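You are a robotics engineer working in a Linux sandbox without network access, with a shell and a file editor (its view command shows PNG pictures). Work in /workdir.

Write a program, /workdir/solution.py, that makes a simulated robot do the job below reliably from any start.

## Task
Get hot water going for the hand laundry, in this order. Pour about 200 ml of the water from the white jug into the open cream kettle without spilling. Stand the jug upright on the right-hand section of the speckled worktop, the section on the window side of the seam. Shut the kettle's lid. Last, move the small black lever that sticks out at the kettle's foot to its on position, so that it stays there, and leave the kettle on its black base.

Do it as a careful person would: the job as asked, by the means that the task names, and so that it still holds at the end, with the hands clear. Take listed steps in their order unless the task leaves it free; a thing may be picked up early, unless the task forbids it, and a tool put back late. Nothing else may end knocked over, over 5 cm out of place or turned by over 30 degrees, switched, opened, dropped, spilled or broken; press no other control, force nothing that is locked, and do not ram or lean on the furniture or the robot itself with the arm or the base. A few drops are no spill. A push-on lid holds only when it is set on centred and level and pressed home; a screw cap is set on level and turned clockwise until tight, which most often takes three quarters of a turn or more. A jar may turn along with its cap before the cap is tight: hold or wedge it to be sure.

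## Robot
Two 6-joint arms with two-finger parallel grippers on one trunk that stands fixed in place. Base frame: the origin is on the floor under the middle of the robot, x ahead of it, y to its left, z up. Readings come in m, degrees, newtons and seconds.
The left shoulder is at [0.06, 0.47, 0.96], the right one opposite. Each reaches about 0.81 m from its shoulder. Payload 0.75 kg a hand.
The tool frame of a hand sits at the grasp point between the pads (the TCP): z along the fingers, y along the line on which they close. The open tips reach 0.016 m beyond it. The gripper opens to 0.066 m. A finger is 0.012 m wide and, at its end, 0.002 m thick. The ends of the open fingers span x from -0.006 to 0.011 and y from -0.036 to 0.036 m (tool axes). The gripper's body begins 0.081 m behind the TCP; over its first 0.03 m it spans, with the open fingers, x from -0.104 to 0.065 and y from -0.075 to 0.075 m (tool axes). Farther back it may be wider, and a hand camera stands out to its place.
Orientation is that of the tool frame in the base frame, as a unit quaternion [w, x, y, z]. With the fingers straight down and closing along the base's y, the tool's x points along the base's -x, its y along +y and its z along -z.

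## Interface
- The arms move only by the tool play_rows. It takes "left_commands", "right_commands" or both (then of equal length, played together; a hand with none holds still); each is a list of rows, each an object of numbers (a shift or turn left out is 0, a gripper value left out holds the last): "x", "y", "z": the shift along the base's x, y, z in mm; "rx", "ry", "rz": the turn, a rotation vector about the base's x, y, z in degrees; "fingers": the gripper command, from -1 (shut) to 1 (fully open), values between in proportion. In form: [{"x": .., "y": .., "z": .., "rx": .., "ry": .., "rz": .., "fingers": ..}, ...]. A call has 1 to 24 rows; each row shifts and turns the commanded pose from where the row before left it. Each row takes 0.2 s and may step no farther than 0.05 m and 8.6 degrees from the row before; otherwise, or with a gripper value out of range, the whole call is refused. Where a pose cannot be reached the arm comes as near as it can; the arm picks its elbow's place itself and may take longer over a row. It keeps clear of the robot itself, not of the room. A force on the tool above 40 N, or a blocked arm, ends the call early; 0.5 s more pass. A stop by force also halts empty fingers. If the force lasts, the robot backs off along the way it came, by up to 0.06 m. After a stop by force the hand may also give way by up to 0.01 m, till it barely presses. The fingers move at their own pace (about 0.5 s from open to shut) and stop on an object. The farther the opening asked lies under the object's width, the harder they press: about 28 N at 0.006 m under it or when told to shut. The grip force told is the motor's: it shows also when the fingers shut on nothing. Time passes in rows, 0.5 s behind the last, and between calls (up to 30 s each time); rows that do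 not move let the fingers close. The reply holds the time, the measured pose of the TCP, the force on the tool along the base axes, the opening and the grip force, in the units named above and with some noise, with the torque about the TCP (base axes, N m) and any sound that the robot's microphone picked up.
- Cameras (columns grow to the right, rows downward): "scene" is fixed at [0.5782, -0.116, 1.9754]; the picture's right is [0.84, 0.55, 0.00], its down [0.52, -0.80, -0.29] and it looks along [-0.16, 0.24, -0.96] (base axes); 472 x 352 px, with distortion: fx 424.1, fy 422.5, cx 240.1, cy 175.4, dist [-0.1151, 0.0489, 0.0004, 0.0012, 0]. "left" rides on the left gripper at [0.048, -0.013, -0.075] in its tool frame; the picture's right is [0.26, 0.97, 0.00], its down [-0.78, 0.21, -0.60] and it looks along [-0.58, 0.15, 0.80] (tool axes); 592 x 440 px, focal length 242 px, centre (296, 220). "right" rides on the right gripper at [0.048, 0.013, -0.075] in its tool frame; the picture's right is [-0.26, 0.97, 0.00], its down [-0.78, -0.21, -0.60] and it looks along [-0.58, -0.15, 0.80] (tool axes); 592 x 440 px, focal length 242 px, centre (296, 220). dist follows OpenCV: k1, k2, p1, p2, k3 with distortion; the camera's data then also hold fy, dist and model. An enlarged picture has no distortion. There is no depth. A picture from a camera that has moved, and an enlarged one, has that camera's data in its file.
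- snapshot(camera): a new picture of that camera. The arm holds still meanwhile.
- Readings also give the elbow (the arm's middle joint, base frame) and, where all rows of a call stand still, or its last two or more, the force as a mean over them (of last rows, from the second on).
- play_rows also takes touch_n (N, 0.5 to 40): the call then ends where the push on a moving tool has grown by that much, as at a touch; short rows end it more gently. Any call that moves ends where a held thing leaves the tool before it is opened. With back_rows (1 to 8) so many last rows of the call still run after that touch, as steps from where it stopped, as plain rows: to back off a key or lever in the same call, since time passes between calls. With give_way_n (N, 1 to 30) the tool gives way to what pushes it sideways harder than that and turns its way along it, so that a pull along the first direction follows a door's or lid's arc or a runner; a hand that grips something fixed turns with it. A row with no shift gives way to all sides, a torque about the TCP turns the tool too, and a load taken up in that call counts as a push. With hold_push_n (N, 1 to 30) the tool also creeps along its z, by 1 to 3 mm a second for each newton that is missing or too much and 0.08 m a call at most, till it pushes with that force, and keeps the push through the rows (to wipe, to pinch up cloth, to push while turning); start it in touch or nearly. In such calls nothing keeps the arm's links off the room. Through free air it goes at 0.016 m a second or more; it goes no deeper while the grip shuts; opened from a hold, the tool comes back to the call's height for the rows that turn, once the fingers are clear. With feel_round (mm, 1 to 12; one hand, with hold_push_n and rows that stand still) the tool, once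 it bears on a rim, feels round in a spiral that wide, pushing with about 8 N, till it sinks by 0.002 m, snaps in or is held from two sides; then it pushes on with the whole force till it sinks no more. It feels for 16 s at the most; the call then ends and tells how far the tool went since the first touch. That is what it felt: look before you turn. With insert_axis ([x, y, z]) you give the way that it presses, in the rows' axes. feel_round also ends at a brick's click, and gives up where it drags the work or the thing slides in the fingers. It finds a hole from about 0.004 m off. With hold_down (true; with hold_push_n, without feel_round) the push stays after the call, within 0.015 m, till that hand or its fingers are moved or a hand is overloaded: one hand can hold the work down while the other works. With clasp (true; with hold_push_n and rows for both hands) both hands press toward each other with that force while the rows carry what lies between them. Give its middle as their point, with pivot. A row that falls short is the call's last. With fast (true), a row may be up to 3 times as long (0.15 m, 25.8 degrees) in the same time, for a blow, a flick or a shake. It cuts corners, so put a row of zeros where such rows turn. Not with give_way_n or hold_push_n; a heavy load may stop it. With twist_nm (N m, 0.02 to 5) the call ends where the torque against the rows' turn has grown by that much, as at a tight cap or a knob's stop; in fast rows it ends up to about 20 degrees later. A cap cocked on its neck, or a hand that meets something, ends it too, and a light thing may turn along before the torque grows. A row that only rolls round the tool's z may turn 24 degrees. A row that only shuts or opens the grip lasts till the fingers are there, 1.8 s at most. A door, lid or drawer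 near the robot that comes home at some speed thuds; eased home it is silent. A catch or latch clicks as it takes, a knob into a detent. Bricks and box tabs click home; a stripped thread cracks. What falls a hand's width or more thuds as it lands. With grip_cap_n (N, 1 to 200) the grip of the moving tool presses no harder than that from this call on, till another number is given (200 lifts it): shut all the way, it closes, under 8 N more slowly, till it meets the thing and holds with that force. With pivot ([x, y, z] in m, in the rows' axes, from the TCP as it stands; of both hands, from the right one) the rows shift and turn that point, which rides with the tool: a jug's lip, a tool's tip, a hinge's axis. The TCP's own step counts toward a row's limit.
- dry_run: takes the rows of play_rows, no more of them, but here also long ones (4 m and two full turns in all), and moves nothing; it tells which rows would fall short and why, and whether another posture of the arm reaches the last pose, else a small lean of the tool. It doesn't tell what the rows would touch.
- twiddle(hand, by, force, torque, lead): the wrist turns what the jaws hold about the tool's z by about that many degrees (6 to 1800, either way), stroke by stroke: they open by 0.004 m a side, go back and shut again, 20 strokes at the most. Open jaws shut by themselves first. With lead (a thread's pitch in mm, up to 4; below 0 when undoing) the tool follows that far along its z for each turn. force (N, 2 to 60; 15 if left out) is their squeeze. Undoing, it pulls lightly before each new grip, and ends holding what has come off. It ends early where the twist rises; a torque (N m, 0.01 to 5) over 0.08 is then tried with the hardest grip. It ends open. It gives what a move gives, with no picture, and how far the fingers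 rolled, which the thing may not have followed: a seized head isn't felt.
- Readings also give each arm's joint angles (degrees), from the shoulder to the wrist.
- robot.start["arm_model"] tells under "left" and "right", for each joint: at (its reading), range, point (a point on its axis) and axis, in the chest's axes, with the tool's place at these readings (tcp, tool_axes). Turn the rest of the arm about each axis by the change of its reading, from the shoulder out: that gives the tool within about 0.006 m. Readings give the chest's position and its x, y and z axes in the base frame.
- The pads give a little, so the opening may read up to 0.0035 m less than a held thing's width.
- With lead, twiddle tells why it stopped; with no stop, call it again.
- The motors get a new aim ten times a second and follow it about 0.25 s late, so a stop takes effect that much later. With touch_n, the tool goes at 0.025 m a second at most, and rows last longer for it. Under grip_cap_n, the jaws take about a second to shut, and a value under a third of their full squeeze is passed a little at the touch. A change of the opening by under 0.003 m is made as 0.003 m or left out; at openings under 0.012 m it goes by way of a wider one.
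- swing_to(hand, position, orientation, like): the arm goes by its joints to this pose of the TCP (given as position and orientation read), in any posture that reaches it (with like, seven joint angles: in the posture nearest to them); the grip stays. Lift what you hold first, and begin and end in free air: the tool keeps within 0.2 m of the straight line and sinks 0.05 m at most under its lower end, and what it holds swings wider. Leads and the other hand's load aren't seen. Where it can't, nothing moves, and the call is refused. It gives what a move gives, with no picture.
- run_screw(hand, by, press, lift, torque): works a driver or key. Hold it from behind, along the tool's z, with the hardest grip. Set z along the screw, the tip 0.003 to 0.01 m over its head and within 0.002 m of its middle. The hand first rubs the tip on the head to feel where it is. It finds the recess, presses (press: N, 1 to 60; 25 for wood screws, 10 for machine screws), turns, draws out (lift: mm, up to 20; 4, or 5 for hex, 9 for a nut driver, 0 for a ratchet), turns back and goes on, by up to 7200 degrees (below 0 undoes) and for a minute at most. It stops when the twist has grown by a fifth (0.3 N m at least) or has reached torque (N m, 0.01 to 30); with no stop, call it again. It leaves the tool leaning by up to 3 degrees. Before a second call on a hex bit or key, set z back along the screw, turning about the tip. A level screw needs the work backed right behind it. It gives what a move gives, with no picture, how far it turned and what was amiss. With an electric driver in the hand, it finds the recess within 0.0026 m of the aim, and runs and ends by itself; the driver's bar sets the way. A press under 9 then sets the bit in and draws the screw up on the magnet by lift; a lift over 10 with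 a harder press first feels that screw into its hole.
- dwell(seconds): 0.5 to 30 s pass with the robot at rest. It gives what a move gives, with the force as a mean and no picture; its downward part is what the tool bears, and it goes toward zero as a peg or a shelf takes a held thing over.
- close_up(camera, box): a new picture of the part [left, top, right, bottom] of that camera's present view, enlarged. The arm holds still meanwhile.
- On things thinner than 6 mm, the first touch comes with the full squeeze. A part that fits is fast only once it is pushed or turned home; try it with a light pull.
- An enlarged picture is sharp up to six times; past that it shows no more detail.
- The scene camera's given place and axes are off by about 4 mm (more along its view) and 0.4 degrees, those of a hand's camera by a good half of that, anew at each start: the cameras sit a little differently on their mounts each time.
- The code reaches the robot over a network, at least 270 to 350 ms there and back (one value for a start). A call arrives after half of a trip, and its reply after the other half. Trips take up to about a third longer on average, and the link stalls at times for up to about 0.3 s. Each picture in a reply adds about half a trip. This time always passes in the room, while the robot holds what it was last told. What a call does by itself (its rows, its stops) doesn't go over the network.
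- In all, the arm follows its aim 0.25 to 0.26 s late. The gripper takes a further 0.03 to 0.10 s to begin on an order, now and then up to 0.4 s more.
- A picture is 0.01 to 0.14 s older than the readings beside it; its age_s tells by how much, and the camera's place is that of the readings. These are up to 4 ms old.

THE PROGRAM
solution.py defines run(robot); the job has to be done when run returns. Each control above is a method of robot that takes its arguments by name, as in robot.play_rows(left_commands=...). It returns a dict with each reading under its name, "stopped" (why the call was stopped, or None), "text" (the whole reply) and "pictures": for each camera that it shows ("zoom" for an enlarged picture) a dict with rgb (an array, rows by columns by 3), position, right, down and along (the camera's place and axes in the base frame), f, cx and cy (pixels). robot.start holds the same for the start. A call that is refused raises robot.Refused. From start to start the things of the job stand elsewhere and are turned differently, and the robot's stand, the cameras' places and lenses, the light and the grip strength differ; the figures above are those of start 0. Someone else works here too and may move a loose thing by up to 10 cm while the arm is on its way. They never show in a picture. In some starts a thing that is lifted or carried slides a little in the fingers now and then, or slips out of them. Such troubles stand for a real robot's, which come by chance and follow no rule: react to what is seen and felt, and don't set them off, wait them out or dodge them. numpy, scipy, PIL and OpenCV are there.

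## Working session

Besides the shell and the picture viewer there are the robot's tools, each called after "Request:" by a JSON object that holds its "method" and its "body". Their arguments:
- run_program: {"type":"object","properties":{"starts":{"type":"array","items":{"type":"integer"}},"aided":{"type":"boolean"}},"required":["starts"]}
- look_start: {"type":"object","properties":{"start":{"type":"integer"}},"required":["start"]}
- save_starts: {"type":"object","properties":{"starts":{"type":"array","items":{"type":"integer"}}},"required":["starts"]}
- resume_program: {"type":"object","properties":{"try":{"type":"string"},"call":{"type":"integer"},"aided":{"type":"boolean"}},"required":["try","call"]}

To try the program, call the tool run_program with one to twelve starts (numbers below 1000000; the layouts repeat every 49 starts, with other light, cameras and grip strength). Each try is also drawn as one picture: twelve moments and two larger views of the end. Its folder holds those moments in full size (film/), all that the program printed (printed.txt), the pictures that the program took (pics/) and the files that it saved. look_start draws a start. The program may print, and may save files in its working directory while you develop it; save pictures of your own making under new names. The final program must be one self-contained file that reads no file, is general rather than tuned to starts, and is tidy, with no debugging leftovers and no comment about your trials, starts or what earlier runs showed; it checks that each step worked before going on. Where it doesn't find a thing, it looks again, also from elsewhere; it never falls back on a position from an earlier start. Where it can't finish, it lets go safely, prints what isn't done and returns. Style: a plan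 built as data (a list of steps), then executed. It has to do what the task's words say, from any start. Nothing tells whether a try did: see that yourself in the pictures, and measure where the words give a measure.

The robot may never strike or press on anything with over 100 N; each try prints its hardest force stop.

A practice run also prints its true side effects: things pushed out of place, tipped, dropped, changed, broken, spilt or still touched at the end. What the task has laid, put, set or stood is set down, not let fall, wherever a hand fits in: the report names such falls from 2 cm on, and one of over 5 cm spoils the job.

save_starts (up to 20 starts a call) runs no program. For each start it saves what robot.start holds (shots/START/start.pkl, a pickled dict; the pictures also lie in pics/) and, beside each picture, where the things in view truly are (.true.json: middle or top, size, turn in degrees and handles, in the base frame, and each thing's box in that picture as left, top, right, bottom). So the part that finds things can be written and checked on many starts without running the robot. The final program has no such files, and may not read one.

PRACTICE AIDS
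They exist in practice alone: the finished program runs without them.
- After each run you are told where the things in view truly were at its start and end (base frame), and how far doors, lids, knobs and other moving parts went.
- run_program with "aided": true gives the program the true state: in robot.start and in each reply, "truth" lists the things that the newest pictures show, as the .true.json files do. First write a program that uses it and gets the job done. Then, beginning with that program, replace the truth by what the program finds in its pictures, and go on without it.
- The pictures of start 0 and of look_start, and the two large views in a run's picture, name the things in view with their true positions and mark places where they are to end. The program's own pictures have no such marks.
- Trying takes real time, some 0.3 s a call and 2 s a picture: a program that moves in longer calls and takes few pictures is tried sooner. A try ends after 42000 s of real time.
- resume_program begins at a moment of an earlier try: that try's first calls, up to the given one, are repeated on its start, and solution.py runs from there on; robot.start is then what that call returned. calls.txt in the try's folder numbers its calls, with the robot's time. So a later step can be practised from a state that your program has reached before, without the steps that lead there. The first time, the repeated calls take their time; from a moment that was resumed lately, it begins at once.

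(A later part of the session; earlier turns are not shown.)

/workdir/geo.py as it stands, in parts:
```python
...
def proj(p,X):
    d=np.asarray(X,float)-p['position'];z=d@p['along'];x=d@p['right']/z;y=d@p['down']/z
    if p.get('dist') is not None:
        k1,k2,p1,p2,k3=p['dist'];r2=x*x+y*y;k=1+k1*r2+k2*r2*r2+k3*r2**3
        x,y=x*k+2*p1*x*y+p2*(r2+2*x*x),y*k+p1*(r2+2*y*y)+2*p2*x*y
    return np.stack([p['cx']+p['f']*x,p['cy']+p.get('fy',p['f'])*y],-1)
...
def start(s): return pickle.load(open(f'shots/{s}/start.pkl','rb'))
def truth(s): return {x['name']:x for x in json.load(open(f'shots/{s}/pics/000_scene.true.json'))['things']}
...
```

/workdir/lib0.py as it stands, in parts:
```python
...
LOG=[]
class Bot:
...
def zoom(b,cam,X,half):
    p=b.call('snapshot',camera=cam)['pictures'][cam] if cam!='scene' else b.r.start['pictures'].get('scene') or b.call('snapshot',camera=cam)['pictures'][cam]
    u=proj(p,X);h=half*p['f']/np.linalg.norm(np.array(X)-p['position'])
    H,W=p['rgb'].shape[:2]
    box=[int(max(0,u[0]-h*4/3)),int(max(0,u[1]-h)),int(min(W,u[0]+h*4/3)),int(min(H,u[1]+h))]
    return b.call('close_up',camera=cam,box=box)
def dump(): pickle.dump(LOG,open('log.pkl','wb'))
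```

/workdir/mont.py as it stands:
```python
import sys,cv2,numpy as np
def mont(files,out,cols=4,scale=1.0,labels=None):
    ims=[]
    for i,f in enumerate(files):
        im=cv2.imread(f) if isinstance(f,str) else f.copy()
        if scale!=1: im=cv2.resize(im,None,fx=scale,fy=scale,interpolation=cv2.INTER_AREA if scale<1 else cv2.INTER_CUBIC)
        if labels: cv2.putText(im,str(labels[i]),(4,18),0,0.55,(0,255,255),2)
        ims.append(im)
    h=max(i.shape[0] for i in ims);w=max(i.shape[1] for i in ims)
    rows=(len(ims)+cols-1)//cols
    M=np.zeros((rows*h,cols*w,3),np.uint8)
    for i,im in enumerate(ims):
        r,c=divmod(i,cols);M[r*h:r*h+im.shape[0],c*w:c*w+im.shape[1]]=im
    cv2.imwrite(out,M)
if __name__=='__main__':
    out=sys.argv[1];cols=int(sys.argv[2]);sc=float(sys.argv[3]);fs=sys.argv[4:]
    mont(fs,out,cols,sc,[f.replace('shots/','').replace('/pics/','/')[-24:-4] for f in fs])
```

```bash
cd /workdir; python3 - <<'E'
import cv2,pickle
from mont import mont
L=pickle.load(open('runs/004_start0/log.pkl','rb'))
for i in (12,13,16,19): print(i+1,len(list(L[i][1].values())[0]),[l for l in L[i][2]['text'].split('\n') if not l.startswith(('left_','right_','chest'))])
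ims=[cv2.rotate(r['pictures']['zoom']['rgb'][...,::-1],cv2.ROTATE_180) for n,k,r in L if n=='close_up']
mont(ims[:6],'v/a.png',3,1.0)
E
```

```text
13 6 ['time: 16.1', "left joints allow a turn about the tool's z of: [200.0, -150.0]"]
14 6 ['time: 18.2', "left joints allow a turn about the tool's z of: [180.0, -170.0]"]
17 9 ['time: 22.1', "right hand out of reach, approached as far as the arm can: row 8 (row 8: the arm can't take that pose from this posture; short by 0.013 m and 2.0 degrees)", "right joints allow a turn about the tool's z of: [140.0, -240.0]"]
20 7 ['time: 24.1', "right hand out of reach, approached as far as the arm can: row 1 (row 1: the arm can't take that pose from this posture; short by 0.021 m and 6.0 degrees)", "right joints allow a turn about the tool's z of: [160.0, -240.0]"]
```

View /workdir/v/a.png

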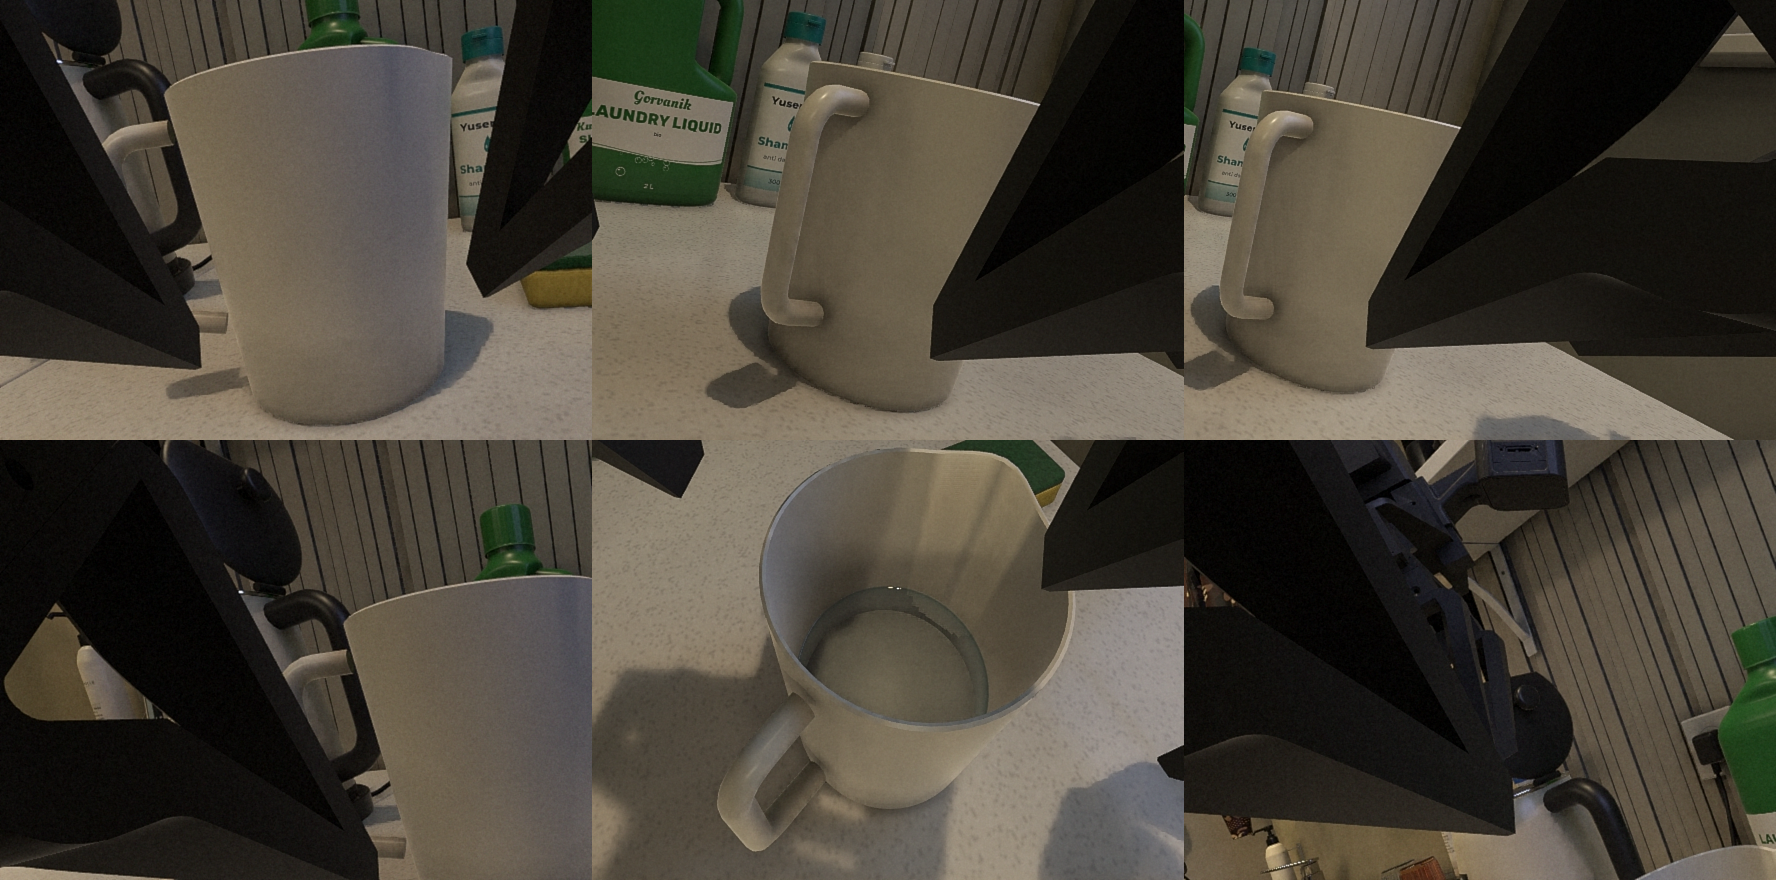

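```bash
cd /workdir; cat lib0.py > solution.py; cat >> solution.py <<'E'
def run(robot):
    b=Bot(robot)
    j=b.truth['white jug'];k=b.truth['kettle']
    zoom(b,'scene',np.array(j['centre'])+[0,0,0.03],0.1)
    zoom(b,'scene',np.array(k['centre'])+[0,0,0.03],0.17)
    zoom(b,'scene',np.array(k['centre'])+[0,0.03,0.09],0.09)
    zoom(b,'left',np.array(k['centre'])+[0,0.0,0.03],0.19)
    pickle.dump((robot.start,LOG),open('log.pkl','wb'))
E
```

```text
(no output)
```

Request:
{"method": "run_program", "body": {"starts": [1,5,8,11,17,21,26,30,32,33,37,38], "aided": true}}

```text
start 1: the program ran to its end; ended at 3 s after 5 calls; force stops 0; side effects: none; picture: runs/005_start1/film.png
truly, at the start (base frame, m): white jug middle [0.551, -0.036, 0.843], turned -41.0 degrees; kettle middle [0.57, 0.196, 0.884], turned -90.0 degrees; wash cupboard worktop top [0.559, -0.062, 0.77], turned -90.0 degrees; kettle lid middle [0.571, 0.174, 1.042], turned to 81.8 degrees (shut 0.0, open 82.0); kettle switch middle [0.473, 0.172, 0.808], turned to 0.0 degrees (shut 0.0, open 14.0)
truly, at the end (base frame, m): white jug middle [0.551, -0.036, 0.843], turned -41.0 degrees; kettle middle [0.57, 0.196, 0.884], turned -90.0 degrees; wash cupboard worktop top [0.559, -0.062, 0.77], turned -90.0 degrees; kettle lid middle [0.571, 0.174, 1.042], turned to 81.8 degrees (shut 0.0, open 82.0); kettle switch middle [0.473, 0.172, 0.808], turned to 0.0 degrees (shut 0.0, open 14.0)
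truly, parts that move: kettle lid turns from 0 (shut) to 82 (open) degrees: 81.8 at the start, 81.8 to 81.8 on the way, 81.8 at the end; kettle switch turns from 0 (shut) to 14 (open) degrees: 0 at the start, 0 to 0 on the way, 0 at the end

start 5: the program ran to its end; ended at 2 s after 5 calls; force stops 0; side effects: none; picture: runs/005_start5/film.png
truly, at the start (base frame, m): white jug middle [0.358, 0.018, 0.843], turned 91.0 degrees; kettle middle [0.57, 0.246, 0.884], turned -90.0 degrees; wash cupboard worktop top [0.559, -0.012, 0.77], turned -90.0 degrees; kettle lid middle [0.571, 0.224, 1.042], turned to 81.8 degrees (shut 0.0, open 82.0); kettle switch middle [0.473, 0.222, 0.808], turned to 0.0 degrees (shut 0.0, open 14.0)
truly, at the end (base frame, m): white jug middle [0.358, 0.018, 0.843], turned 91.0 degrees; kettle middle [0.57, 0.246, 0.884], turned -90.0 degrees; wash cupboard worktop top [0.559, -0.012, 0.77], turned -90.0 degrees; kettle lid middle [0.571, 0.224, 1.042], turned to 81.8 degrees (shut 0.0, open 82.0); kettle switch middle [0.473, 0.222, 0.808], turned to 0.0 degrees (shut 0.0, open 14.0)
truly, parts that move: kettle lid turns from 0 (shut) to 82 (open) degrees: 81.8 at the start, 81.8 to 81.8 on the way, 81.8 at the end; kettle switch turns from 0 (shut) to 14 (open) degrees: 0 at the start, 0 to 0 on the way, 0 at the end

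start 8: the program ran to its end; ended at 3 s after 5 calls; force stops 0; side effects: none; picture: runs/005_start8/film.png
truly, at the start (base frame, m): white jug middle [0.434, -0.036, 0.843], turned -44.0 degrees; kettle middle [0.57, 0.196, 0.884], turned -90.0 degrees; wash cupboard worktop top [0.559, -0.062, 0.77], turned -90.0 degrees; kettle lid middle [0.571, 0.174, 1.042], turned to 81.8 degrees (shut 0.0, open 82.0); kettle switch middle [0.473, 0.172, 0.808], turned to 0.0 degrees (shut 0.0, open 14.0)
truly, at the end (base frame, m): white jug middle [0.434, -0.036, 0.843], turned -44.0 degrees; kettle middle [0.57, 0.196, 0.884], turned -90.0 degrees; wash cupboard worktop top [0.559, -0.062, 0.77], turned -90.0 degrees; kettle lid middle [0.571, 0.174, 1.042], turned to 81.8 degrees (shut 0.0, open 82.0); kettle switch middle [0.473, 0.172, 0.808], turned to 0.0 degrees (shut 0.0, open 14.0)
truly, parts that move: kettle lid turns from 0 (shut) to 82 (open) degrees: 81.8 at the start, 81.8 to 81.8 on the way, 81.8 at the end; kettle switch turns from 0 (shut) to 14 (open) degrees: 0 at the start, 0 to 0 on the way, 0 at the end

start 11: the program ran to its end; ended at 2 s after 5 calls; force stops 0; side effects: none; picture: runs/005_start11/film.png
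truly, at the start (base frame, m): white jug middle [0.369, 0.033, 0.843], turned 129.0 degrees; kettle middle [0.57, 0.196, 0.884], turned -90.0 degrees; wash cupboard worktop top [0.559, -0.062, 0.77], turned -90.0 degrees; kettle lid middle [0.571, 0.174, 1.042], turned to 81.8 degrees (shut 0.0, open 82.0); kettle switch middle [0.473, 0.172, 0.808], turned to 0.0 degrees (shut 0.0, open 14.0)
truly, at the end (base frame, m): white jug middle [0.369, 0.033, 0.843], turned 129.0 degrees; kettle middle [0.57, 0.196, 0.884], turned -90.0 degrees; wash cupboard worktop top [0.559, -0.062, 0.77], turned -90.0 degrees; kettle lid middle [0.571, 0.174, 1.042], turned to 81.8 degrees (shut 0.0, open 82.0); kettle switch middle [0.473, 0.172, 0.808], turned to 0.0 degrees (shut 0.0, open 14.0)
truly, parts that move: kettle lid turns from 0 (shut) to 82 (open) degrees: 81.8 at the start, 81.8 to 81.8 on the way, 81.8 at the end; kettle switch turns from 0 (shut) to 14 (open) degrees: 0 at the start, 0 to 0 on the way, 0 at the end

start 17: the program ran to its end; ended at 2 s after 5 calls; force stops 0; side effects: none; picture: runs/005_start17/film.png
truly, at the start (base frame, m): white jug middle [0.385, -0.061, 0.843], turned -143.0 degrees; kettle middle [0.57, 0.196, 0.884], turned -90.0 degrees; wash cupboard worktop top [0.559, -0.062, 0.77], turned -90.0 degrees; kettle lid middle [0.571, 0.174, 1.042], turned to 81.8 degrees (shut 0.0, open 82.0); kettle switch middle [0.473, 0.172, 0.808], turned to 0.0 degrees (shut 0.0, open 14.0)
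truly, at the end (base frame, m): white jug middle [0.385, -0.061, 0.843], turned -143.0 degrees; kettle middle [0.57, 0.196, 0.884], turned -90.0 degrees; wash cupboard worktop top [0.559, -0.062, 0.77], turned -90.0 degrees; kettle lid middle [0.571, 0.174, 1.042], turned to 81.8 degrees (shut 0.0, open 82.0); kettle switch middle [0.473, 0.172, 0.808], turned to 0.0 degrees (shut 0.0, open 14.0)
truly, parts that move: kettle lid turns from 0 (shut) to 82 (open) degrees: 81.8 at the start, 81.8 to 81.8 on the way, 81.8 at the end; kettle switch turns from 0 (shut) to 14 (open) degrees: 0 at the start, 0 to 0 on the way, 0 at the end

start 21: the program ran to its end; ended at 3 s after 5 calls; force stops 0; side effects: none; picture: runs/005_start21/film.png
truly, at the start (base frame, m): white jug middle [0.354, 0.068, 0.843], turned 163.0 degrees; kettle middle [0.57, 0.196, 0.884], turned -90.0 degrees; wash cupboard worktop top [0.559, -0.062, 0.77], turned -90.0 degrees; kettle lid middle [0.571, 0.174, 1.042], turned to 81.8 degrees (shut 0.0, open 82.0); kettle switch middle [0.473, 0.172, 0.808], turned to 0.0 degrees (shut 0.0, open 14.0)
truly, at the end (base frame, m): white jug middle [0.354, 0.068, 0.843], turned 163.0 degrees; kettle middle [0.57, 0.196, 0.884], turned -90.0 degrees; wash cupboard worktop top [0.559, -0.062, 0.77], turned -90.0 degrees; kettle lid middle [0.571, 0.174, 1.042], turned to 81.8 degrees (shut 0.0, open 82.0); kettle switch middle [0.473, 0.172, 0.808], turned to 0.0 degrees (shut 0.0, open 14.0)
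truly, parts that move: kettle lid turns from 0 (shut) to 82 (open) degrees: 81.8 at the start, 81.8 to 81.8 on the way, 81.8 at the end; kettle switch turns from 0 (shut) to 14 (open) degrees: 0 at the start, 0 to 0 on the way, 0 at the end

start 26: the program ran to its end; ended at 2 s after 5 calls; force stops 0; side effects: none; picture: runs/005_start26/film.png
truly, at the start (base frame, m): white jug middle [0.549, -0.039, 0.843], turned -144.0 degrees; kettle middle [0.57, 0.196, 0.884], turned -90.0 degrees; wash cupboard worktop top [0.559, -0.062, 0.77], turned -90.0 degrees; kettle lid middle [0.571, 0.174, 1.042], turned to 81.8 degrees (shut 0.0, open 82.0); kettle switch middle [0.473, 0.172, 0.808], turned to 0.0 degrees (shut 0.0, open 14.0)
truly, at the end (base frame, m): white jug middle [0.549, -0.039, 0.843], turned -144.0 degrees; kettle middle [0.57, 0.196, 0.884], turned -90.0 degrees; wash cupboard worktop top [0.559, -0.062, 0.77], turned -90.0 degrees; kettle lid middle [0.571, 0.174, 1.042], turned to 81.8 degrees (shut 0.0, open 82.0); kettle switch middle [0.473, 0.172, 0.808], turned to 0.0 degrees (shut 0.0, open 14.0)
truly, parts that move: kettle lid turns from 0 (shut) to 82 (open) degrees: 81.8 at the start, 81.8 to 81.8 on the way, 81.8 at the end; kettle switch turns from 0 (shut) to 14 (open) degrees: 0 at the start, 0 to 0 on the way, 0 at the end

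start 30: the program ran to its end; ended at 2 s after 5 calls; force stops 0; side effects: none; picture: runs/005_start30/film.png
truly, at the start (base frame, m): white jug middle [0.321, 0.097, 0.843], turned 21.0 degrees; kettle middle [0.52, 0.246, 0.884], turned -90.0 degrees; wash cupboard worktop top [0.509, -0.012, 0.77], turned -90.0 degrees; kettle lid middle [0.521, 0.224, 1.042], turned to 81.8 degrees (shut 0.0, open 82.0); kettle switch middle [0.423, 0.222, 0.808], turned to 0.0 degrees (shut 0.0, open 14.0)
truly, at the end (base frame, m): white jug middle [0.321, 0.097, 0.843], turned 21.0 degrees; kettle middle [0.52, 0.246, 0.884], turned -90.0 degrees; wash cupboard worktop top [0.509, -0.012, 0.77], turned -90.0 degrees; kettle lid middle [0.521, 0.224, 1.042], turned to 81.8 degrees (shut 0.0, open 82.0); kettle switch middle [0.423, 0.222, 0.808], turned to 0.0 degrees (shut 0.0, open 14.0)
truly, parts that move: kettle lid turns from 0 (shut) to 82 (open) degrees: 81.8 at the start, 81.8 to 81.8 on the way, 81.8 at the end; kettle switch turns from 0 (shut) to 14 (open) degrees: 0 at the start, 0 to 0 on the way, 0 at the end

start 32: the program ran to its end; ended at 3 s after 5 calls; force stops 0; side effects: none; picture: runs/005_start32/film.png
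truly, at the start (base frame, m): white jug middle [0.389, 0.049, 0.843], turned -79.0 degrees; kettle middle [0.57, 0.196, 0.884], turned -90.0 degrees; wash cupboard worktop top [0.559, -0.062, 0.77], turned -90.0 degrees; kettle lid middle [0.571, 0.174, 1.042], turned to 81.8 degrees (shut 0.0, open 82.0); kettle switch middle [0.473, 0.172, 0.808], turned to 0.0 degrees (shut 0.0, open 14.0)
truly, at the end (base frame, m): white jug middle [0.389, 0.049, 0.843], turned -79.0 degrees; kettle middle [0.57, 0.196, 0.884], turned -90.0 degrees; wash cupboard worktop top [0.559, -0.062, 0.77], turned -90.0 degrees; kettle lid middle [0.571, 0.174, 1.042], turned to 81.8 degrees (shut 0.0, open 82.0); kettle switch middle [0.473, 0.172, 0.808], turned to 0.0 degrees (shut 0.0, open 14.0)
truly, parts that move: kettle lid turns from 0 (shut) to 82 (open) degrees: 81.8 at the start, 81.8 to 81.8 on the way, 81.8 at the end; kettle switch turns from 0 (shut) to 14 (open) degrees: 0 at the start, 0 to 0 on the way, 0 at the end

start 33: the program ran to its end; ended at 2 s after 5 calls; force stops 0; side effects: none; picture: runs/005_start33/film.png
truly, at the start (base frame, m): white jug middle [0.312, 0.094, 0.843], turned 150.0 degrees; kettle middle [0.52, 0.196, 0.884], turned -90.0 degrees; wash cupboard worktop top [0.509, -0.062, 0.77], turned -90.0 degrees; kettle lid middle [0.521, 0.174, 1.042], turned to 81.8 degrees (shut 0.0, open 82.0); kettle switch middle [0.423, 0.172, 0.808], turned to 0.0 degrees (shut 0.0, open 14.0); nail brush middle [0.69, 0.145, 1.387], turned -10.0 degrees
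truly, at the end (base frame, m): white jug middle [0.312, 0.094, 0.843], turned 150.0 degrees; kettle middle [0.52, 0.196, 0.884], turned -90.0 degrees; wash cupboard worktop top [0.509, -0.062, 0.77], turned -90.0 degrees; kettle lid middle [0.521, 0.174, 1.042], turned to 81.8 degrees (shut 0.0, open 82.0); kettle switch middle [0.423, 0.172, 0.808], turned to 0.0 degrees (shut 0.0, open 14.0); nail brush middle [0.69, 0.145, 1.387], turned -10.0 degrees
truly, parts that move: kettle lid turns from 0 (shut) to 82 (open) degrees: 81.8 at the start, 81.8 to 81.8 on the way, 81.8 at the end; kettle switch turns from 0 (shut) to 14 (open) degrees: 0 at the start, 0 to 0 on the way, 0 at the end

start 37: the program ran to its end; ended at 3 s after 5 calls; force stops 0; side effects: none; picture: runs/005_start37/film.png
truly, at the start (base frame, m): white jug middle [0.587, -0.06, 0.843], turned -9.0 degrees; kettle middle [0.57, 0.196, 0.884], turned -90.0 degrees; wash cupboard worktop top [0.559, -0.062, 0.77], turned -90.0 degrees; kettle lid middle [0.571, 0.174, 1.042], turned to 81.8 degrees (shut 0.0, open 82.0); kettle switch middle [0.473, 0.172, 0.808], turned to 0.0 degrees (shut 0.0, open 14.0)
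truly, at the end (base frame, m): white jug middle [0.587, -0.06, 0.843], turned -9.0 degrees; kettle middle [0.57, 0.196, 0.884], turned -90.0 degrees; wash cupboard worktop top [0.559, -0.062, 0.77], turned -90.0 degrees; kettle lid middle [0.571, 0.174, 1.042], turned to 81.8 degrees (shut 0.0, open 82.0); kettle switch middle [0.473, 0.172, 0.808], turned to 0.0 degrees (shut 0.0, open 14.0)
truly, parts that move: kettle lid turns from 0 (shut) to 82 (open) degrees: 81.8 at the start, 81.8 to 81.8 on the way, 81.8 at the end; kettle switch turns from 0 (shut) to 14 (open) degrees: 0 at the start, 0 to 0 on the way, 0 at the end

start 38: the program ran to its end; ended at 2 s after 5 calls; force stops 0; side effects: none; picture: runs/005_start38/film.png
truly, at the start (base frame, m): white jug middle [0.5, -0.023, 0.843], turned 112.0 degrees; kettle middle [0.57, 0.196, 0.884], turned -90.0 degrees; wash cupboard worktop top [0.559, -0.062, 0.77], turned -90.0 degrees; kettle lid middle [0.571, 0.174, 1.042], turned to 81.8 degrees (shut 0.0, open 82.0); kettle switch middle [0.473, 0.172, 0.808], turned to 0.0 degrees (shut 0.0, open 14.0)
truly, at the end (base frame, m): white jug middle [0.5, -0.023, 0.843], turned 112.0 degrees; kettle middle [0.57, 0.196, 0.884], turned -90.0 degrees; wash cupboard worktop top [0.559, -0.062, 0.77], turned -90.0 degrees; kettle lid middle [0.571, 0.174, 1.042], turned to 81.8 degrees (shut 0.0, open 82.0); kettle switch middle [0.473, 0.172, 0.808], turned to 0.0 degrees (shut 0.0, open 14.0)
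truly, parts that move: kettle lid turns from 0 (shut) to 82 (open) degrees: 81.8 at the start, 81.8 to 81.8 on the way, 81.8 at the end; kettle switch turns from 0 (shut) to 14 (open) degrees: 0 at the start, 0 to 0 on the way, 0 at the end
```

```bash
cd /workdir
python3 - <<'E'
from geo import *
from mont import mont
ims=[]
for s in [1, 5, 8, 11, 17, 21, 26, 30, 32, 33, 37, 38]:
    st,L=pickle.load(open(f'runs/005_start{s}/log.pkl','rb'))
    p=L[0][2]['pictures']['zoom'];j=truth(s)['white jug'];a=np.radians(j['yaw'])
    u,v=np.meshgrid(np.arange(-200,200)*0.0005,-np.arange(-150,150)*0.0005)
    X=np.stack([j['centre'][0]+u*np.cos(a)-v*np.sin(a),j['centre'][1]+u*np.sin(a)+v*np.cos(a),u*0+0.915],-1)
    uv=proj(p,X).astype(np.float32)-0.5
    im=cv2.remap(p['rgb'][...,::-1].copy(),uv[...,0],uv[...,1],cv2.INTER_CUBIC)
    ims.append(im)
mont(ims,'v/a.png',4,1.0,[1, 5, 8, 11, 17, 21, 26, 30, 32, 33, 37, 38])
E
```

```text
(no output)
```

View /workdir/v/a.png

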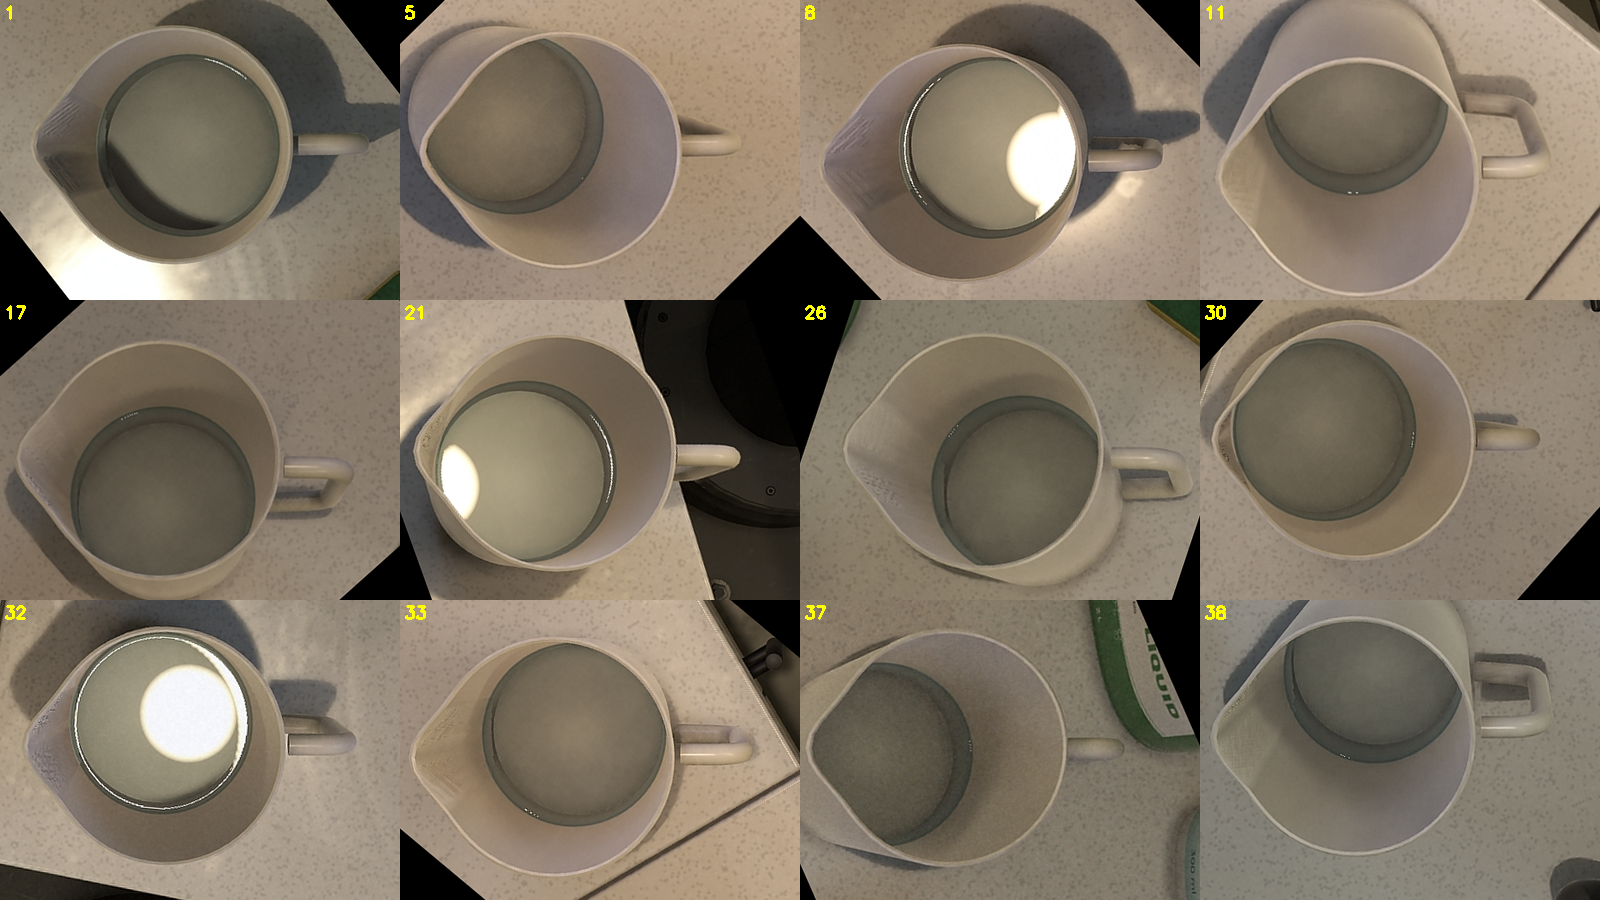

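```bash
cd /workdir; python3 - <<'E'
from geo import *
from scipy import ndimage as ni
from scipy.optimize import least_squares
import matplotlib
E
cat > rimfit.py <<'E'
from geo import *
from scipy import ndimage as ni
from scipy.optimize import least_squares
out=[]
ang=np.radians(np.arange(0,360,3.0))
def prof(a):
    d=np.abs((a-np.pi+np.pi)%(2*np.pi)-np.pi)
    return 0.059+0.011*np.exp(-(d/0.35)**2)
for s in [1, 5, 8, 11, 17, 21, 26, 30, 32, 33, 37, 38]:
    st,L=pickle.load(open(f'runs/005_start{s}/log.pkl','rb'))
    p=L[0][2]['pictures']['zoom'];j=truth(s)['white jug'];a=np.radians(j['yaw'])
    g=np.log(p['rgb'].astype(float).mean(2)+5)
    def samp(c,r):
        X=np.stack([c[0]+r*np.cos(ang[:,None]+a),c[1]+r*np.sin(ang[:,None]+a),r*0+0.915],-1)
        uv=proj(p,X)-0.5
        return ni.map_coordinates(g,[uv[...,1],uv[...,0]],order=1)
    c0=np.array(j['centre'][:2])-0.0095*np.array([np.cos(a),np.sin(a)])
    best=max(((np.clip(np.minimum(I[:,1]-I[:,0],I[:,1]-I[:,2]),0,0.1).mean(),tuple(c)) for c in [c0+[dx,dy] for dx in np.arange(-.018,.018,.001) for dy in np.arange(-.018,.018,.001)] for I in [samp(c,prof(ang)[:,None]+np.array([-.002,0,.002]))]))
    c=np.array(best[1])
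    for it in range(3):
        off=np.arange(-.006,.00601,.0001)
        I=samp(c,prof(ang)[:,None]+off);R=-ni.gaussian_filter1d(I,6,axis=1,order=2)
        k=R[:,20:-20].argmax(1)+20;r=prof(ang)+off[k]
        m=np.abs(ang-np.pi)>0.9
        f=least_squares(lambda x:(r-x[2]-x[0]*np.cos(ang+a)-x[1]*np.sin(ang+a))[m],[0,0,.059],loss='soft_l1',f_scale=2e-4)
        c=c+f.x[:2]
    print(s,round(best[0],3),((c-c0)*1000).round(1),round(f.x[2]*1000,2));out.append(r/f.x[2])
r=np.median(out,0)
print(np.round((r[60:85]+r[60:35:-1])/2*59,2))
E
python3 rimfit.py
```

```text
1 0.04 [-2.1  4. ] 59.07
5 0.058 [-0.1 -9.5] 58.26
8 0.042 [-11.6   1.8] 58.18
11 0.093 [17.2 -0.5] 58.74
17 0.092 [ 5.4 10. ] 58.77
21 0.048 [11.1 -2.7] 58.03
26 0.065 [-1.7 -0.1] 58.55
30 0.091 [-14.6   0.2] 58.98
32 0.045 [0.9 8.2] 58.74
33 0.093 [13.2 -3.8] 59.07
37 0.069 [-16.8   3.9] 58.57
38 0.094 [ -1.9 -15.1] 58.91
[70.11 69.84 69.38 68.03 66.53 64.94 63.18 62.03 60.92 59.93 59.52 59.28
 59.12 59.05 58.95 59.13 59.1  59.16 59.16 59.11 59.08 59.03 59.01 59.03
 59.04]Traceback (most recent call last):
  File "<stdin>", line 4, in <module>
ModuleNotFoundError: No module named 'matplotlib'
```

```bash
cd /workdir; cat > jugfit.py <<'E'
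from geo import *
from mont import mont
from scipy import ndimage as ni
from scipy.optimize import least_squares
from scipy.spatial.transform import Rotation as Rot
L=pickle.load(open('runs/004_start0/log.pkl','rb'));Z=[r['pictures']['zoom'] for n,k,r in L if n=='close_up']
L=pickle.load(open('runs/003_start0/log.pkl','rb'));Z3=[r['pictures']['zoom'] for n,k,r in L if n=='close_up']
pics=[Z[0],Z[1],Z[4],Z3[5]]
def rimr(a):
    d=np.abs(a%(2*np.pi)-np.pi);return 0.0112*np.cos(np.minimum(d/np.radians(32),1)*np.pi/2)**2
# clicked points in the 180deg-rotated pictures
C=[dict(rim=[(167,90),(200,68),(260,56),(330,49),(400,46),(435,49),(451,57)],sil=[(172,120),(193,190),(218,283),(245,380),(449,100),(446,250),(444,360)],foot=[(290,421),(330,423),(380,414),(420,394)],bar=[],top=[(160,134),(140,135)],low=[(210,321),(222,321)]),
   dict(rim=[(811-592,62),(860-592,66),(940-592,81),(1030-592,103)],sil=[(808-592,75),(769-592,325),(956-592,370)],foot=[(800-592,376),(850-592,398),(900-592,409)],bar=[(803-592,150),(793-592,210),(779-592,280)],top=[(855-592,101),(840-592,100)],low=[(812-592,315),(795-592,312)]),
   dict(rim=[(762-592,570-440),(790-592,490-440),(850-592,456-440),(920-592,451-440),(980-592,453-440),(1010-592,462-440),(1035-592,505-440),(1072-592,610-440),(1040-592,685-440),(925-592,727-440),(820-592,695-440),(778-592,640-440)],sil=[(780-592,660-440),(975-592,745-440),(945-592,780-440)],foot=[(850-592,802-440),(890-592,808-440),(920-592,800-440)],bar=[(745-592,815-440),(755-592,830-440)],top=[(793-592,715-440),(765-592,745-440)],low=[(803-592,778-440),(785-592,805-440)]),
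   dict(rim=[(1352-1184,542-440),(1400-1184,510-440),(1480-1184,489-440),(1560-1184,484-440),(1615-1184,499-440),(1636-1184,525-440),(1600-1184,543-440),(1540-1184,553-440),(1440-1184,561-440),(1380-1184,556-440)],sil=[(1400-1184,690-440),(1438-1184,808-440),(1617-1184,785-440)],foot=[(1480-1184,840-440),(1520-1184,844-440),(1570-1184,833-440)],bar=[],top=[],low=[])]
a0=np.radians(112);c0=np.array([.445,.015,.77])-0.0095*np.array([np.cos(a0),np.sin(a0),0]);R0=Rot.from_euler('z',a0)
A=np.linspace(0,2*np.pi,721)
def curves(sh,cam):
    rb,zt,zl,r1,r2,dip,rs=sh
    rim=np.c_[(0.059+rimr(A))*np.cos(A),(0.059+rimr(A))*np.sin(A),0.145-dip*rimr(A)/0.0112]
    foot=np.c_[rb*np.cos(A),rb*np.sin(A),A*0+0.001]
    t=np.linspace(0,1,400)[:,None]
    k=(0.06-rs)/0.145;D=np.hypot(*cam[:2]);ph=np.arctan2(cam[1],cam[0]);dl=np.arccos((rs+k*cam[2])/D)
    sil=np.vstack([np.c_[(rs+k*.145*t)*np.cos(ph+s*dl),(rs+k*.145*t)*np.sin(ph+s*dl),.145*t] for s in(1,-1)])
    seg=lambda a,b:np.array(a)*(1-t)+np.array(b)*t
    return dict(rim=rim,foot=foot,sil=sil,bar=seg([r1,0,zt],[r2,0,zl]),top=seg([.055,0,zt],[r1,0,zt]),low=seg([.045,0,zl],[r2,0,zl]))
def each(x,i):
    p=pics[i];d=x[7+6*i:13+6*i];dR=Rot.from_rotvec(d[3:])
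    q=dict(p,position=p['position']+d[:3],right=dR.apply(p['right']),down=dR.apply(p['down']),along=dR.apply(p['along']))
    cam=R0.inv().apply(q['position']-c0)
    return {n:np.array([592,440])-proj(q,R0.apply(X)+c0) for n,X in curves(x[:7],cam).items()}
def res(x):
    r=[]
    for i in range(4):
        U=each(x,i)
        for n,pts in C[i].items():
            for u in pts:
                if n=='sil' and i in(0,) and u[0]>440: continue
                k=np.linalg.norm(U[n]-u,axis=1).argmin();k=min(max(k,1),len(U[n])-2);t=U[n][k+1]-U[n][k-1];t/=np.linalg.norm(t)
                e=u-U[n][k];r.append(e[0]*t[1]-e[1]*t[0])
        r+=list(x[7+6*i:10+6*i]/0.015)+list(x[10+6*i:13+6*i]/0.1)
    return np.array(r)
x=np.r_[.044,.123,.035,.085,.078,0,.045,np.zeros(24)]
f=least_squares(res,x,x_scale=0.001,loss='soft_l1');x=f.x
print((x[:7]*1000).round(1),np.abs(f.fun).mean())
for i in range(4): print((x[7+6*i:10+6*i]*1000).round(1),np.degrees(x[10+6*i:13+6*i]).round(1))
ims=[]
for i in range(4):
    im=cv2.rotate(pics[i]['rgb'][...,::-1],cv2.ROTATE_180).copy()
    for n,U in each(x,i).items():
        for u in U[::6]: cv2.circle(im,(int(u[0]),int(u[1])),1,(0,0,255),-1)
    ims.append(im)
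mont(ims,'v/a.png',2)
E
python3 jugfit.py
```

```text
[ 49.8 129.5  35.3  93.7  87.2  -0.2  48.9] 0.8790940850263875
[ 3.7 -1.8 -2. ] [-2.  -1.6  2.1]
[-9.1  7.4 -7.9] [-2.2 -0.3  0. ]
[-4.9  7.9 -4.2] [-2.2 -0.2  1.2]
[ 3.1  1.4 -0.1] [-1.   1.   1.9]
```

View /workdir/v/a.png

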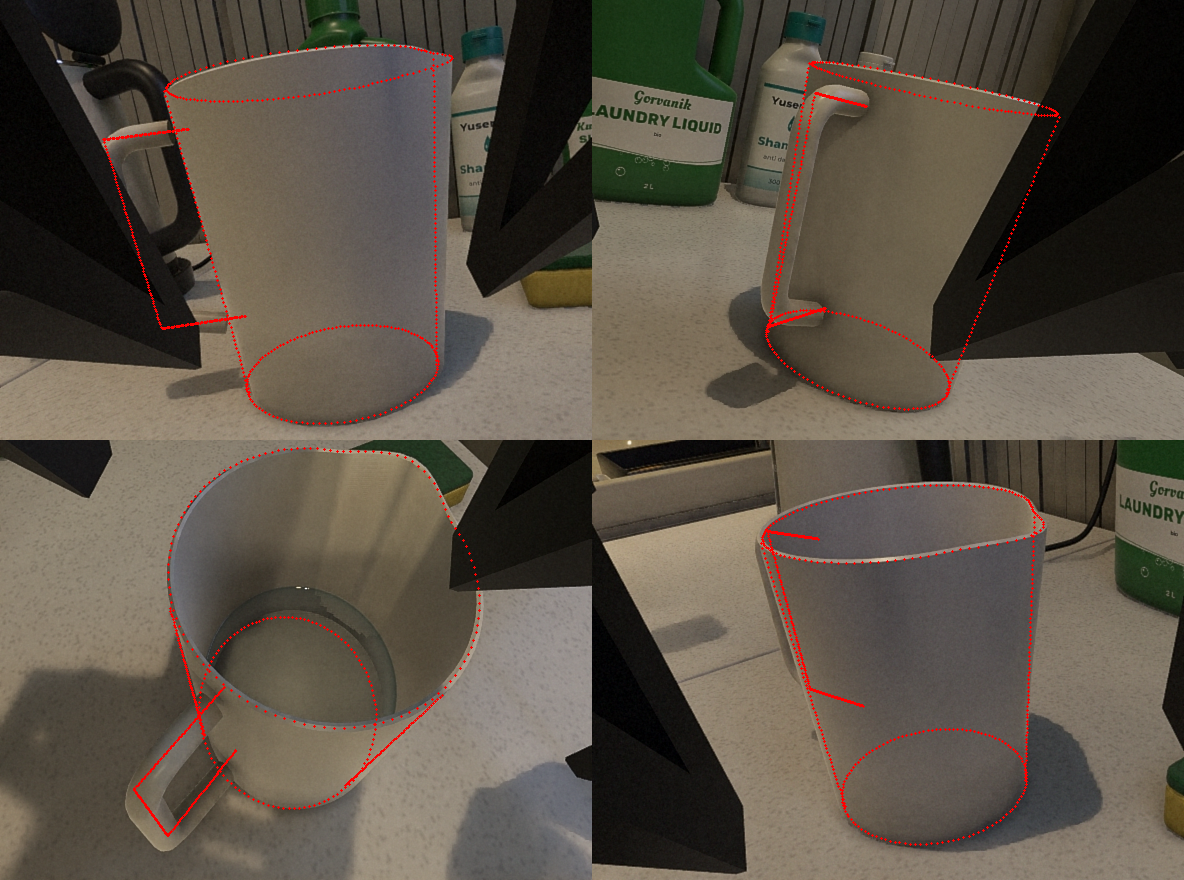

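```bash
cd /workdir
cat > lib1.py <<'E'
import numpy as np, pickle, time
from scipy.spatial.transform import Rotation as Rot
def R_of(q): return Rot.from_quat([q[1],q[2],q[3],q[0]]).as_matrix()
def q_of(R):
    x,y,z,w=Rot.from_matrix(R).as_quat(); return [float(w),float(x),float(y),float(z)]
def rot(axis,deg): return Rot.from_rotvec(np.radians(deg)*np.array(axis,float)/np.linalg.norm(axis)).as_matrix()
def rz(d): return rot([0,0,1],d)
def ry(d): return rot([0,1,0],d)
def rx(d): return rot([1,0,0],d)
def T(p,R=np.eye(3)):
    M=np.eye(4);M[:3,:3]=R;M[:3,3]=p;return M
inv=np.linalg.inv
def rv(R): return np.degrees(Rot.from_matrix(R).as_rotvec())
def tool(z,x):
    z=np.array(z,float);z/=np.linalg.norm(z);x=np.array(x,float);x-=z*(x@z);x/=np.linalg.norm(x)
    return np.c_[x,np.cross(z,x),z]
def aim(az,pitch,roll=0): return rz(az)@ry(90+pitch)@rz(roll)
L1,L2,L3,BEND=0.3059,0.3,0.2,11.31
LO=np.array([-175,-104,-1,2,-175,-105,-175]);HI=np.array([175,70,1,178,175,126,175])
def shoulder(h): return np.array([0.06,0.47 if h=='left' else -0.47,0.96])
def fk(h,q):
    s=-1 if h=='left' else 1
    A=rz(s*q[0]);e=shoulder(h)+A@ry(q[1]+BEND)@[0,0,L1];F=A@ry(q[1]+q[3]);w=e+F@[0,0,L2]
    R=F@rz(s*q[4])@ry(q[5])@rz(s*q[6]);return T(w+R[:,2]*L3,R)
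def iks(h,M):
    s=-1 if h=='left' else 1
    d=M[:3,3]-L3*M[:3,2]-shoulder(h);D=np.linalg.norm(d)
    if D>L1+L2-1e-4: return []
    psi=np.degrees(np.arctan2(d[1],d[0]));phi=np.degrees(np.arctan2(np.hypot(d[0],d[1]),d[2]))
    u=phi-np.degrees(np.arccos((L1*L1+D*D-L2*L2)/(2*L1*D)));f=phi+np.degrees(np.arccos((L2*L2+D*D-L1*L1)/(2*L2*D)))
    W=(rz(psi)@ry(f)).T@M[:3,:3]
    a=np.degrees(np.arctan2(W[1,2],W[0,2]));b=np.degrees(np.arccos(np.clip(W[2,2],-1,1)));c=np.degrees(np.arctan2(W[2,1],-W[2,0]))
    wr=lambda x:(x+180)%360-180
    return [np.array([s*psi,u-BEND,0,f-u+BEND,s*wr(a+k),sg*b,s*wr(c+k)]) for k,sg in((0,1),(180,-1))]
def lerp(A,B,t):
    return T(A[:3,3]*(1-t)+B[:3,3]*t,Rot.from_rotvec(t*Rot.from_matrix(B[:3,:3]@A[:3,:3].T).as_rotvec()).as_matrix()@A[:3,:3])
LOG=[]
np.set_printoptions(suppress=True,linewidth=200)
class Bot:
    def __init__(s,robot):
        s.r=robot; s.last=robot.start; s.truth={t['name']:t for t in robot.start.get('truth',[])}
        s.cmd={h:s.pose(h) for h in('left','right')}
    def call(s,name,**k):
        r=getattr(s.r,name)(**k)
        LOG.append((name,k,r))
        if 'left_position' in r:
            s.last=r
            ex=[l for l in r['text'].split('\n') if not l.startswith(('left_','right_','chest','time','left joints','right joints','truth'))]
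            if ex: print('   ',len(LOG),name,[e[:200] for e in ex])
        s.truth.update({t['name']:t for t in r.get('truth',[])})
        return r
    def pose(s,h): return T(s.last[h+'_position'],R_of(s.last[h+'_orientation']))
    def rows(s,h,poses,step=30,ang=7,fingers=None,**k):
        P=[s.cmd[h]]
        for B in poses:
            A=P[-1];n=int(max(1,np.ceil(np.linalg.norm(B[:3,3]-A[:3,3])*1000/step),np.ceil(np.linalg.norm(rv(B[:3,:3]@A[:3,:3].T))/ang)))
            P+=[lerp(A,B,(i+1)/n) for i in range(n)]
        rows=[dict(zip(('x','y','z','rx','ry','rz'),map(float,np.r_[(B[:3,3]-A[:3,3])*1000,rv(B[:3,:3]@A[:3,:3].T)]))) for A,B in zip(P,P[1:])]
        if fingers is not None: rows[0]['fingers']=fingers
        for i in range(0,len(rows),24):
            r=s.call('play_rows',**{h+'_commands':rows[i:i+24]},**k)
            if r['stopped']: s.cmd[h]=s.pose(h);return r
        s.cmd[h]=P[-1];return r
    def err(s,h,M):
        P=s.pose(h);return np.r_[(P[:3,3]-M[:3,3])*1000,rv(P[:3,:3]@M[:3,:3].T)]
    def show(s,h,M,tag=''):
        r=s.last;print(len(LOG),tag,h[0],s.err(h,M).round(1),np.round(r[h+'_joint angles']).astype(int),np.round(r[h+'_ft_force']).astype(int),r[h+'_grip_width'],round(r[h+'_finger_force']))
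    def go(s,h,M,n=0,tag='',**k):
        r=s.rows(h,[M],**k)
        for i in range(n):
            e=s.err(h,M)
            if r['stopped'] or (np.linalg.norm(e[:3])<2 and np.linalg.norm(e[3:])<0.7): break
            C=s.cmd[h];r=s.rows(h,[T(C[:3,3]-e[:3]/1000,Rot.from_rotvec(-np.radians(e[3:])).as_matrix()@C[:3,:3])])
        s.show(h,M,tag);return r
    def grip(s,h,f,**k):
        r=s.call('play_rows',**{h+'_commands':[dict(fingers=f)]},**k);print(len(LOG),'grip',f,r[h+'_grip_width'],r[h+'_finger_force']);return r
    def jug(s,tag=''):
        j=s.truth['white jug'];print('   jug',tag,{k:v for k,v in j.items() if k not in('name','box')})
        return T(np.array(j['centre'])-rz(j['yaw'])@[0.0205,0,0.0725],rz(j['yaw']))
def proj(p,X):
    d=np.array(X)-p['position'];x=d@p['right']/(d@p['along']);y=d@p['down']/(d@p['along'])
    if 'dist' in p:
        r2=x*x+y*y;k=1+p['dist'][0]*r2+p['dist'][1]*r2*r2;x*=k;y*=k
    return np.array([p['cx']+p['f']*x,p['cy']+p.get('fy',p['f'])*y])
SC={}
def zoom(b,cam,X,half):
    if cam=='scene' and 's' in SC: p=SC['s']
    else: p=b.call('snapshot',camera=cam)['pictures'][cam]
    if cam=='scene': SC['s']=p
    u=proj(p,X);h=half*p['f']/np.linalg.norm(np.array(X)-p['position'])
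    H,W=p['rgb'].shape[:2]
    box=[int(max(0,u[0]-h*4/3)),int(max(0,u[1]-h)),int(min(W,u[0]+h*4/3)),int(min(H,u[1]+h))]
    return b.call('close_up',camera=cam,box=box)
def look(h,eye,at,roll=0):
    cam=np.array([[0.26 if h=='left' else -0.26,0.97,0],[-0.78,0.21 if h=='left' else -0.21,-0.6],[-0.58,0.15 if h=='left' else -0.15,0.8]]).T
    u,_,vt=np.linalg.svd(cam);cam=u@vt
    z=np.array(at,float)-eye;z/=np.linalg.norm(z);y=np.array([0,0,1.])-z*z[2];y/=np.linalg.norm(y)
    R=np.c_[np.cross(y,z),y,z]@rz(roll)@cam.T
    return T(np.array(eye)-R@[0.048,-0.013 if h=='left' else 0.013,-0.075],R)
def dump(): pickle.dump(LOG,open('log.pkl','wb'))
E
python3 - <<'E'
from lib1 import *
from geo import start
for s in (0,7,33):
  st=start(s)
  for h in('left','right'): print(fk(h,st[h+'_joint angles'])[:3,3].round(4),st[h+'_position'],iks(h,fk(h,st[h+'_joint angles']))[0].round(1))
J=T([0.4527,-0.004,0.77],rz(112))
G=T([0.092,0,0.095],aim(180+60,20))
print(iks('left',J@G))
for th in (0,30,60,70,80,90):
  d=-70;Rj=rz(d+180)@ry(-th);lip=np.array([0.57,0.277,1.03])-rz(d)@[0.02,0,0]
  Jp=T(lip-Rj@[-0.07,0,0.145],Rj);print(th,(Jp@G)[:3,3].round(3),iks('left',Jp@G)[0].round())
for eye,at in(([0.33,-0.12,1.0],[0.45,0.05,0.9]),([0.36,0.02,1.15],[0.55,0.3,1.05])):
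  M=look('right',eye,at);print(M[:3,3],iks('right',M)[0].round())
E
```

```text
[0.2721 0.2277 1.1891] [0.2718, 0.2281, 1.1892] [ 48.8  -1.4   0.   66.2  -0.  115.8  48.7]
[ 0.3007 -0.4697  1.1576] [0.3007, -0.4697, 1.158] [  0.  -19.3   0.   90.9   0.1 108.8  -0.1]
[0.2898 0.2047 1.1885] [0.2896, 0.2047, 1.1889] [ 49.1   4.9   0.   58.4  -0.  117.4  49. ]
[ 0.3006 -0.4697  1.1571] [0.3001, -0.4697, 1.1576] [  0.  -19.3   0.   91.    0.1 108.8   0.1]
[0.3111 0.2818 1.2095] [0.3105, 0.2816, 1.2101] [ 36.9  -0.9   0.   61.2  -0.1 120.3  36.9]
[ 0.3002 -0.4697  1.1571] [0.3003, -0.4694, 1.1569] [  0.  -19.3   0.   91.    0.1 108.9  -0.2]
[array([  64.60276574,   34.69897045,    0.        ,  108.13216759, -104.68069554,   54.19394225,  141.54130858]), array([ 64.60276574,  34.69897045,   0.        , 108.13216759,  75.31930446, -54.19394225, -38.45869142])]
0 [0.508 0.448 0.98 ] [  -2.   -2.    0.  137.  154.   27. -161.]
30 [0.507 0.451 1.068] [  6. -13.   0. 120. -31.  17.   4.]
60 [0.521 0.413 1.145] [ 22.  -5.   0.  95. -46.  55.  -5.]
70 [0.528 0.392 1.165] [ 27.   1.   0.  85. -50.  66. -11.]
80 [0.537 0.368 1.181] [ 31.   8.   0.  75. -55.  76. -18.]
90 [0.546 0.343 1.192] [ 35.  16.   0.  64. -60.  84. -26.]
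[ 0.37576084 -0.05581094  0.95659826] [ 52.  17.   0.  92.   1.  44. -18.]Traceback (most recent call last):
  File "<stdin>", line 13, in <module>
IndexError: list index out of range
```

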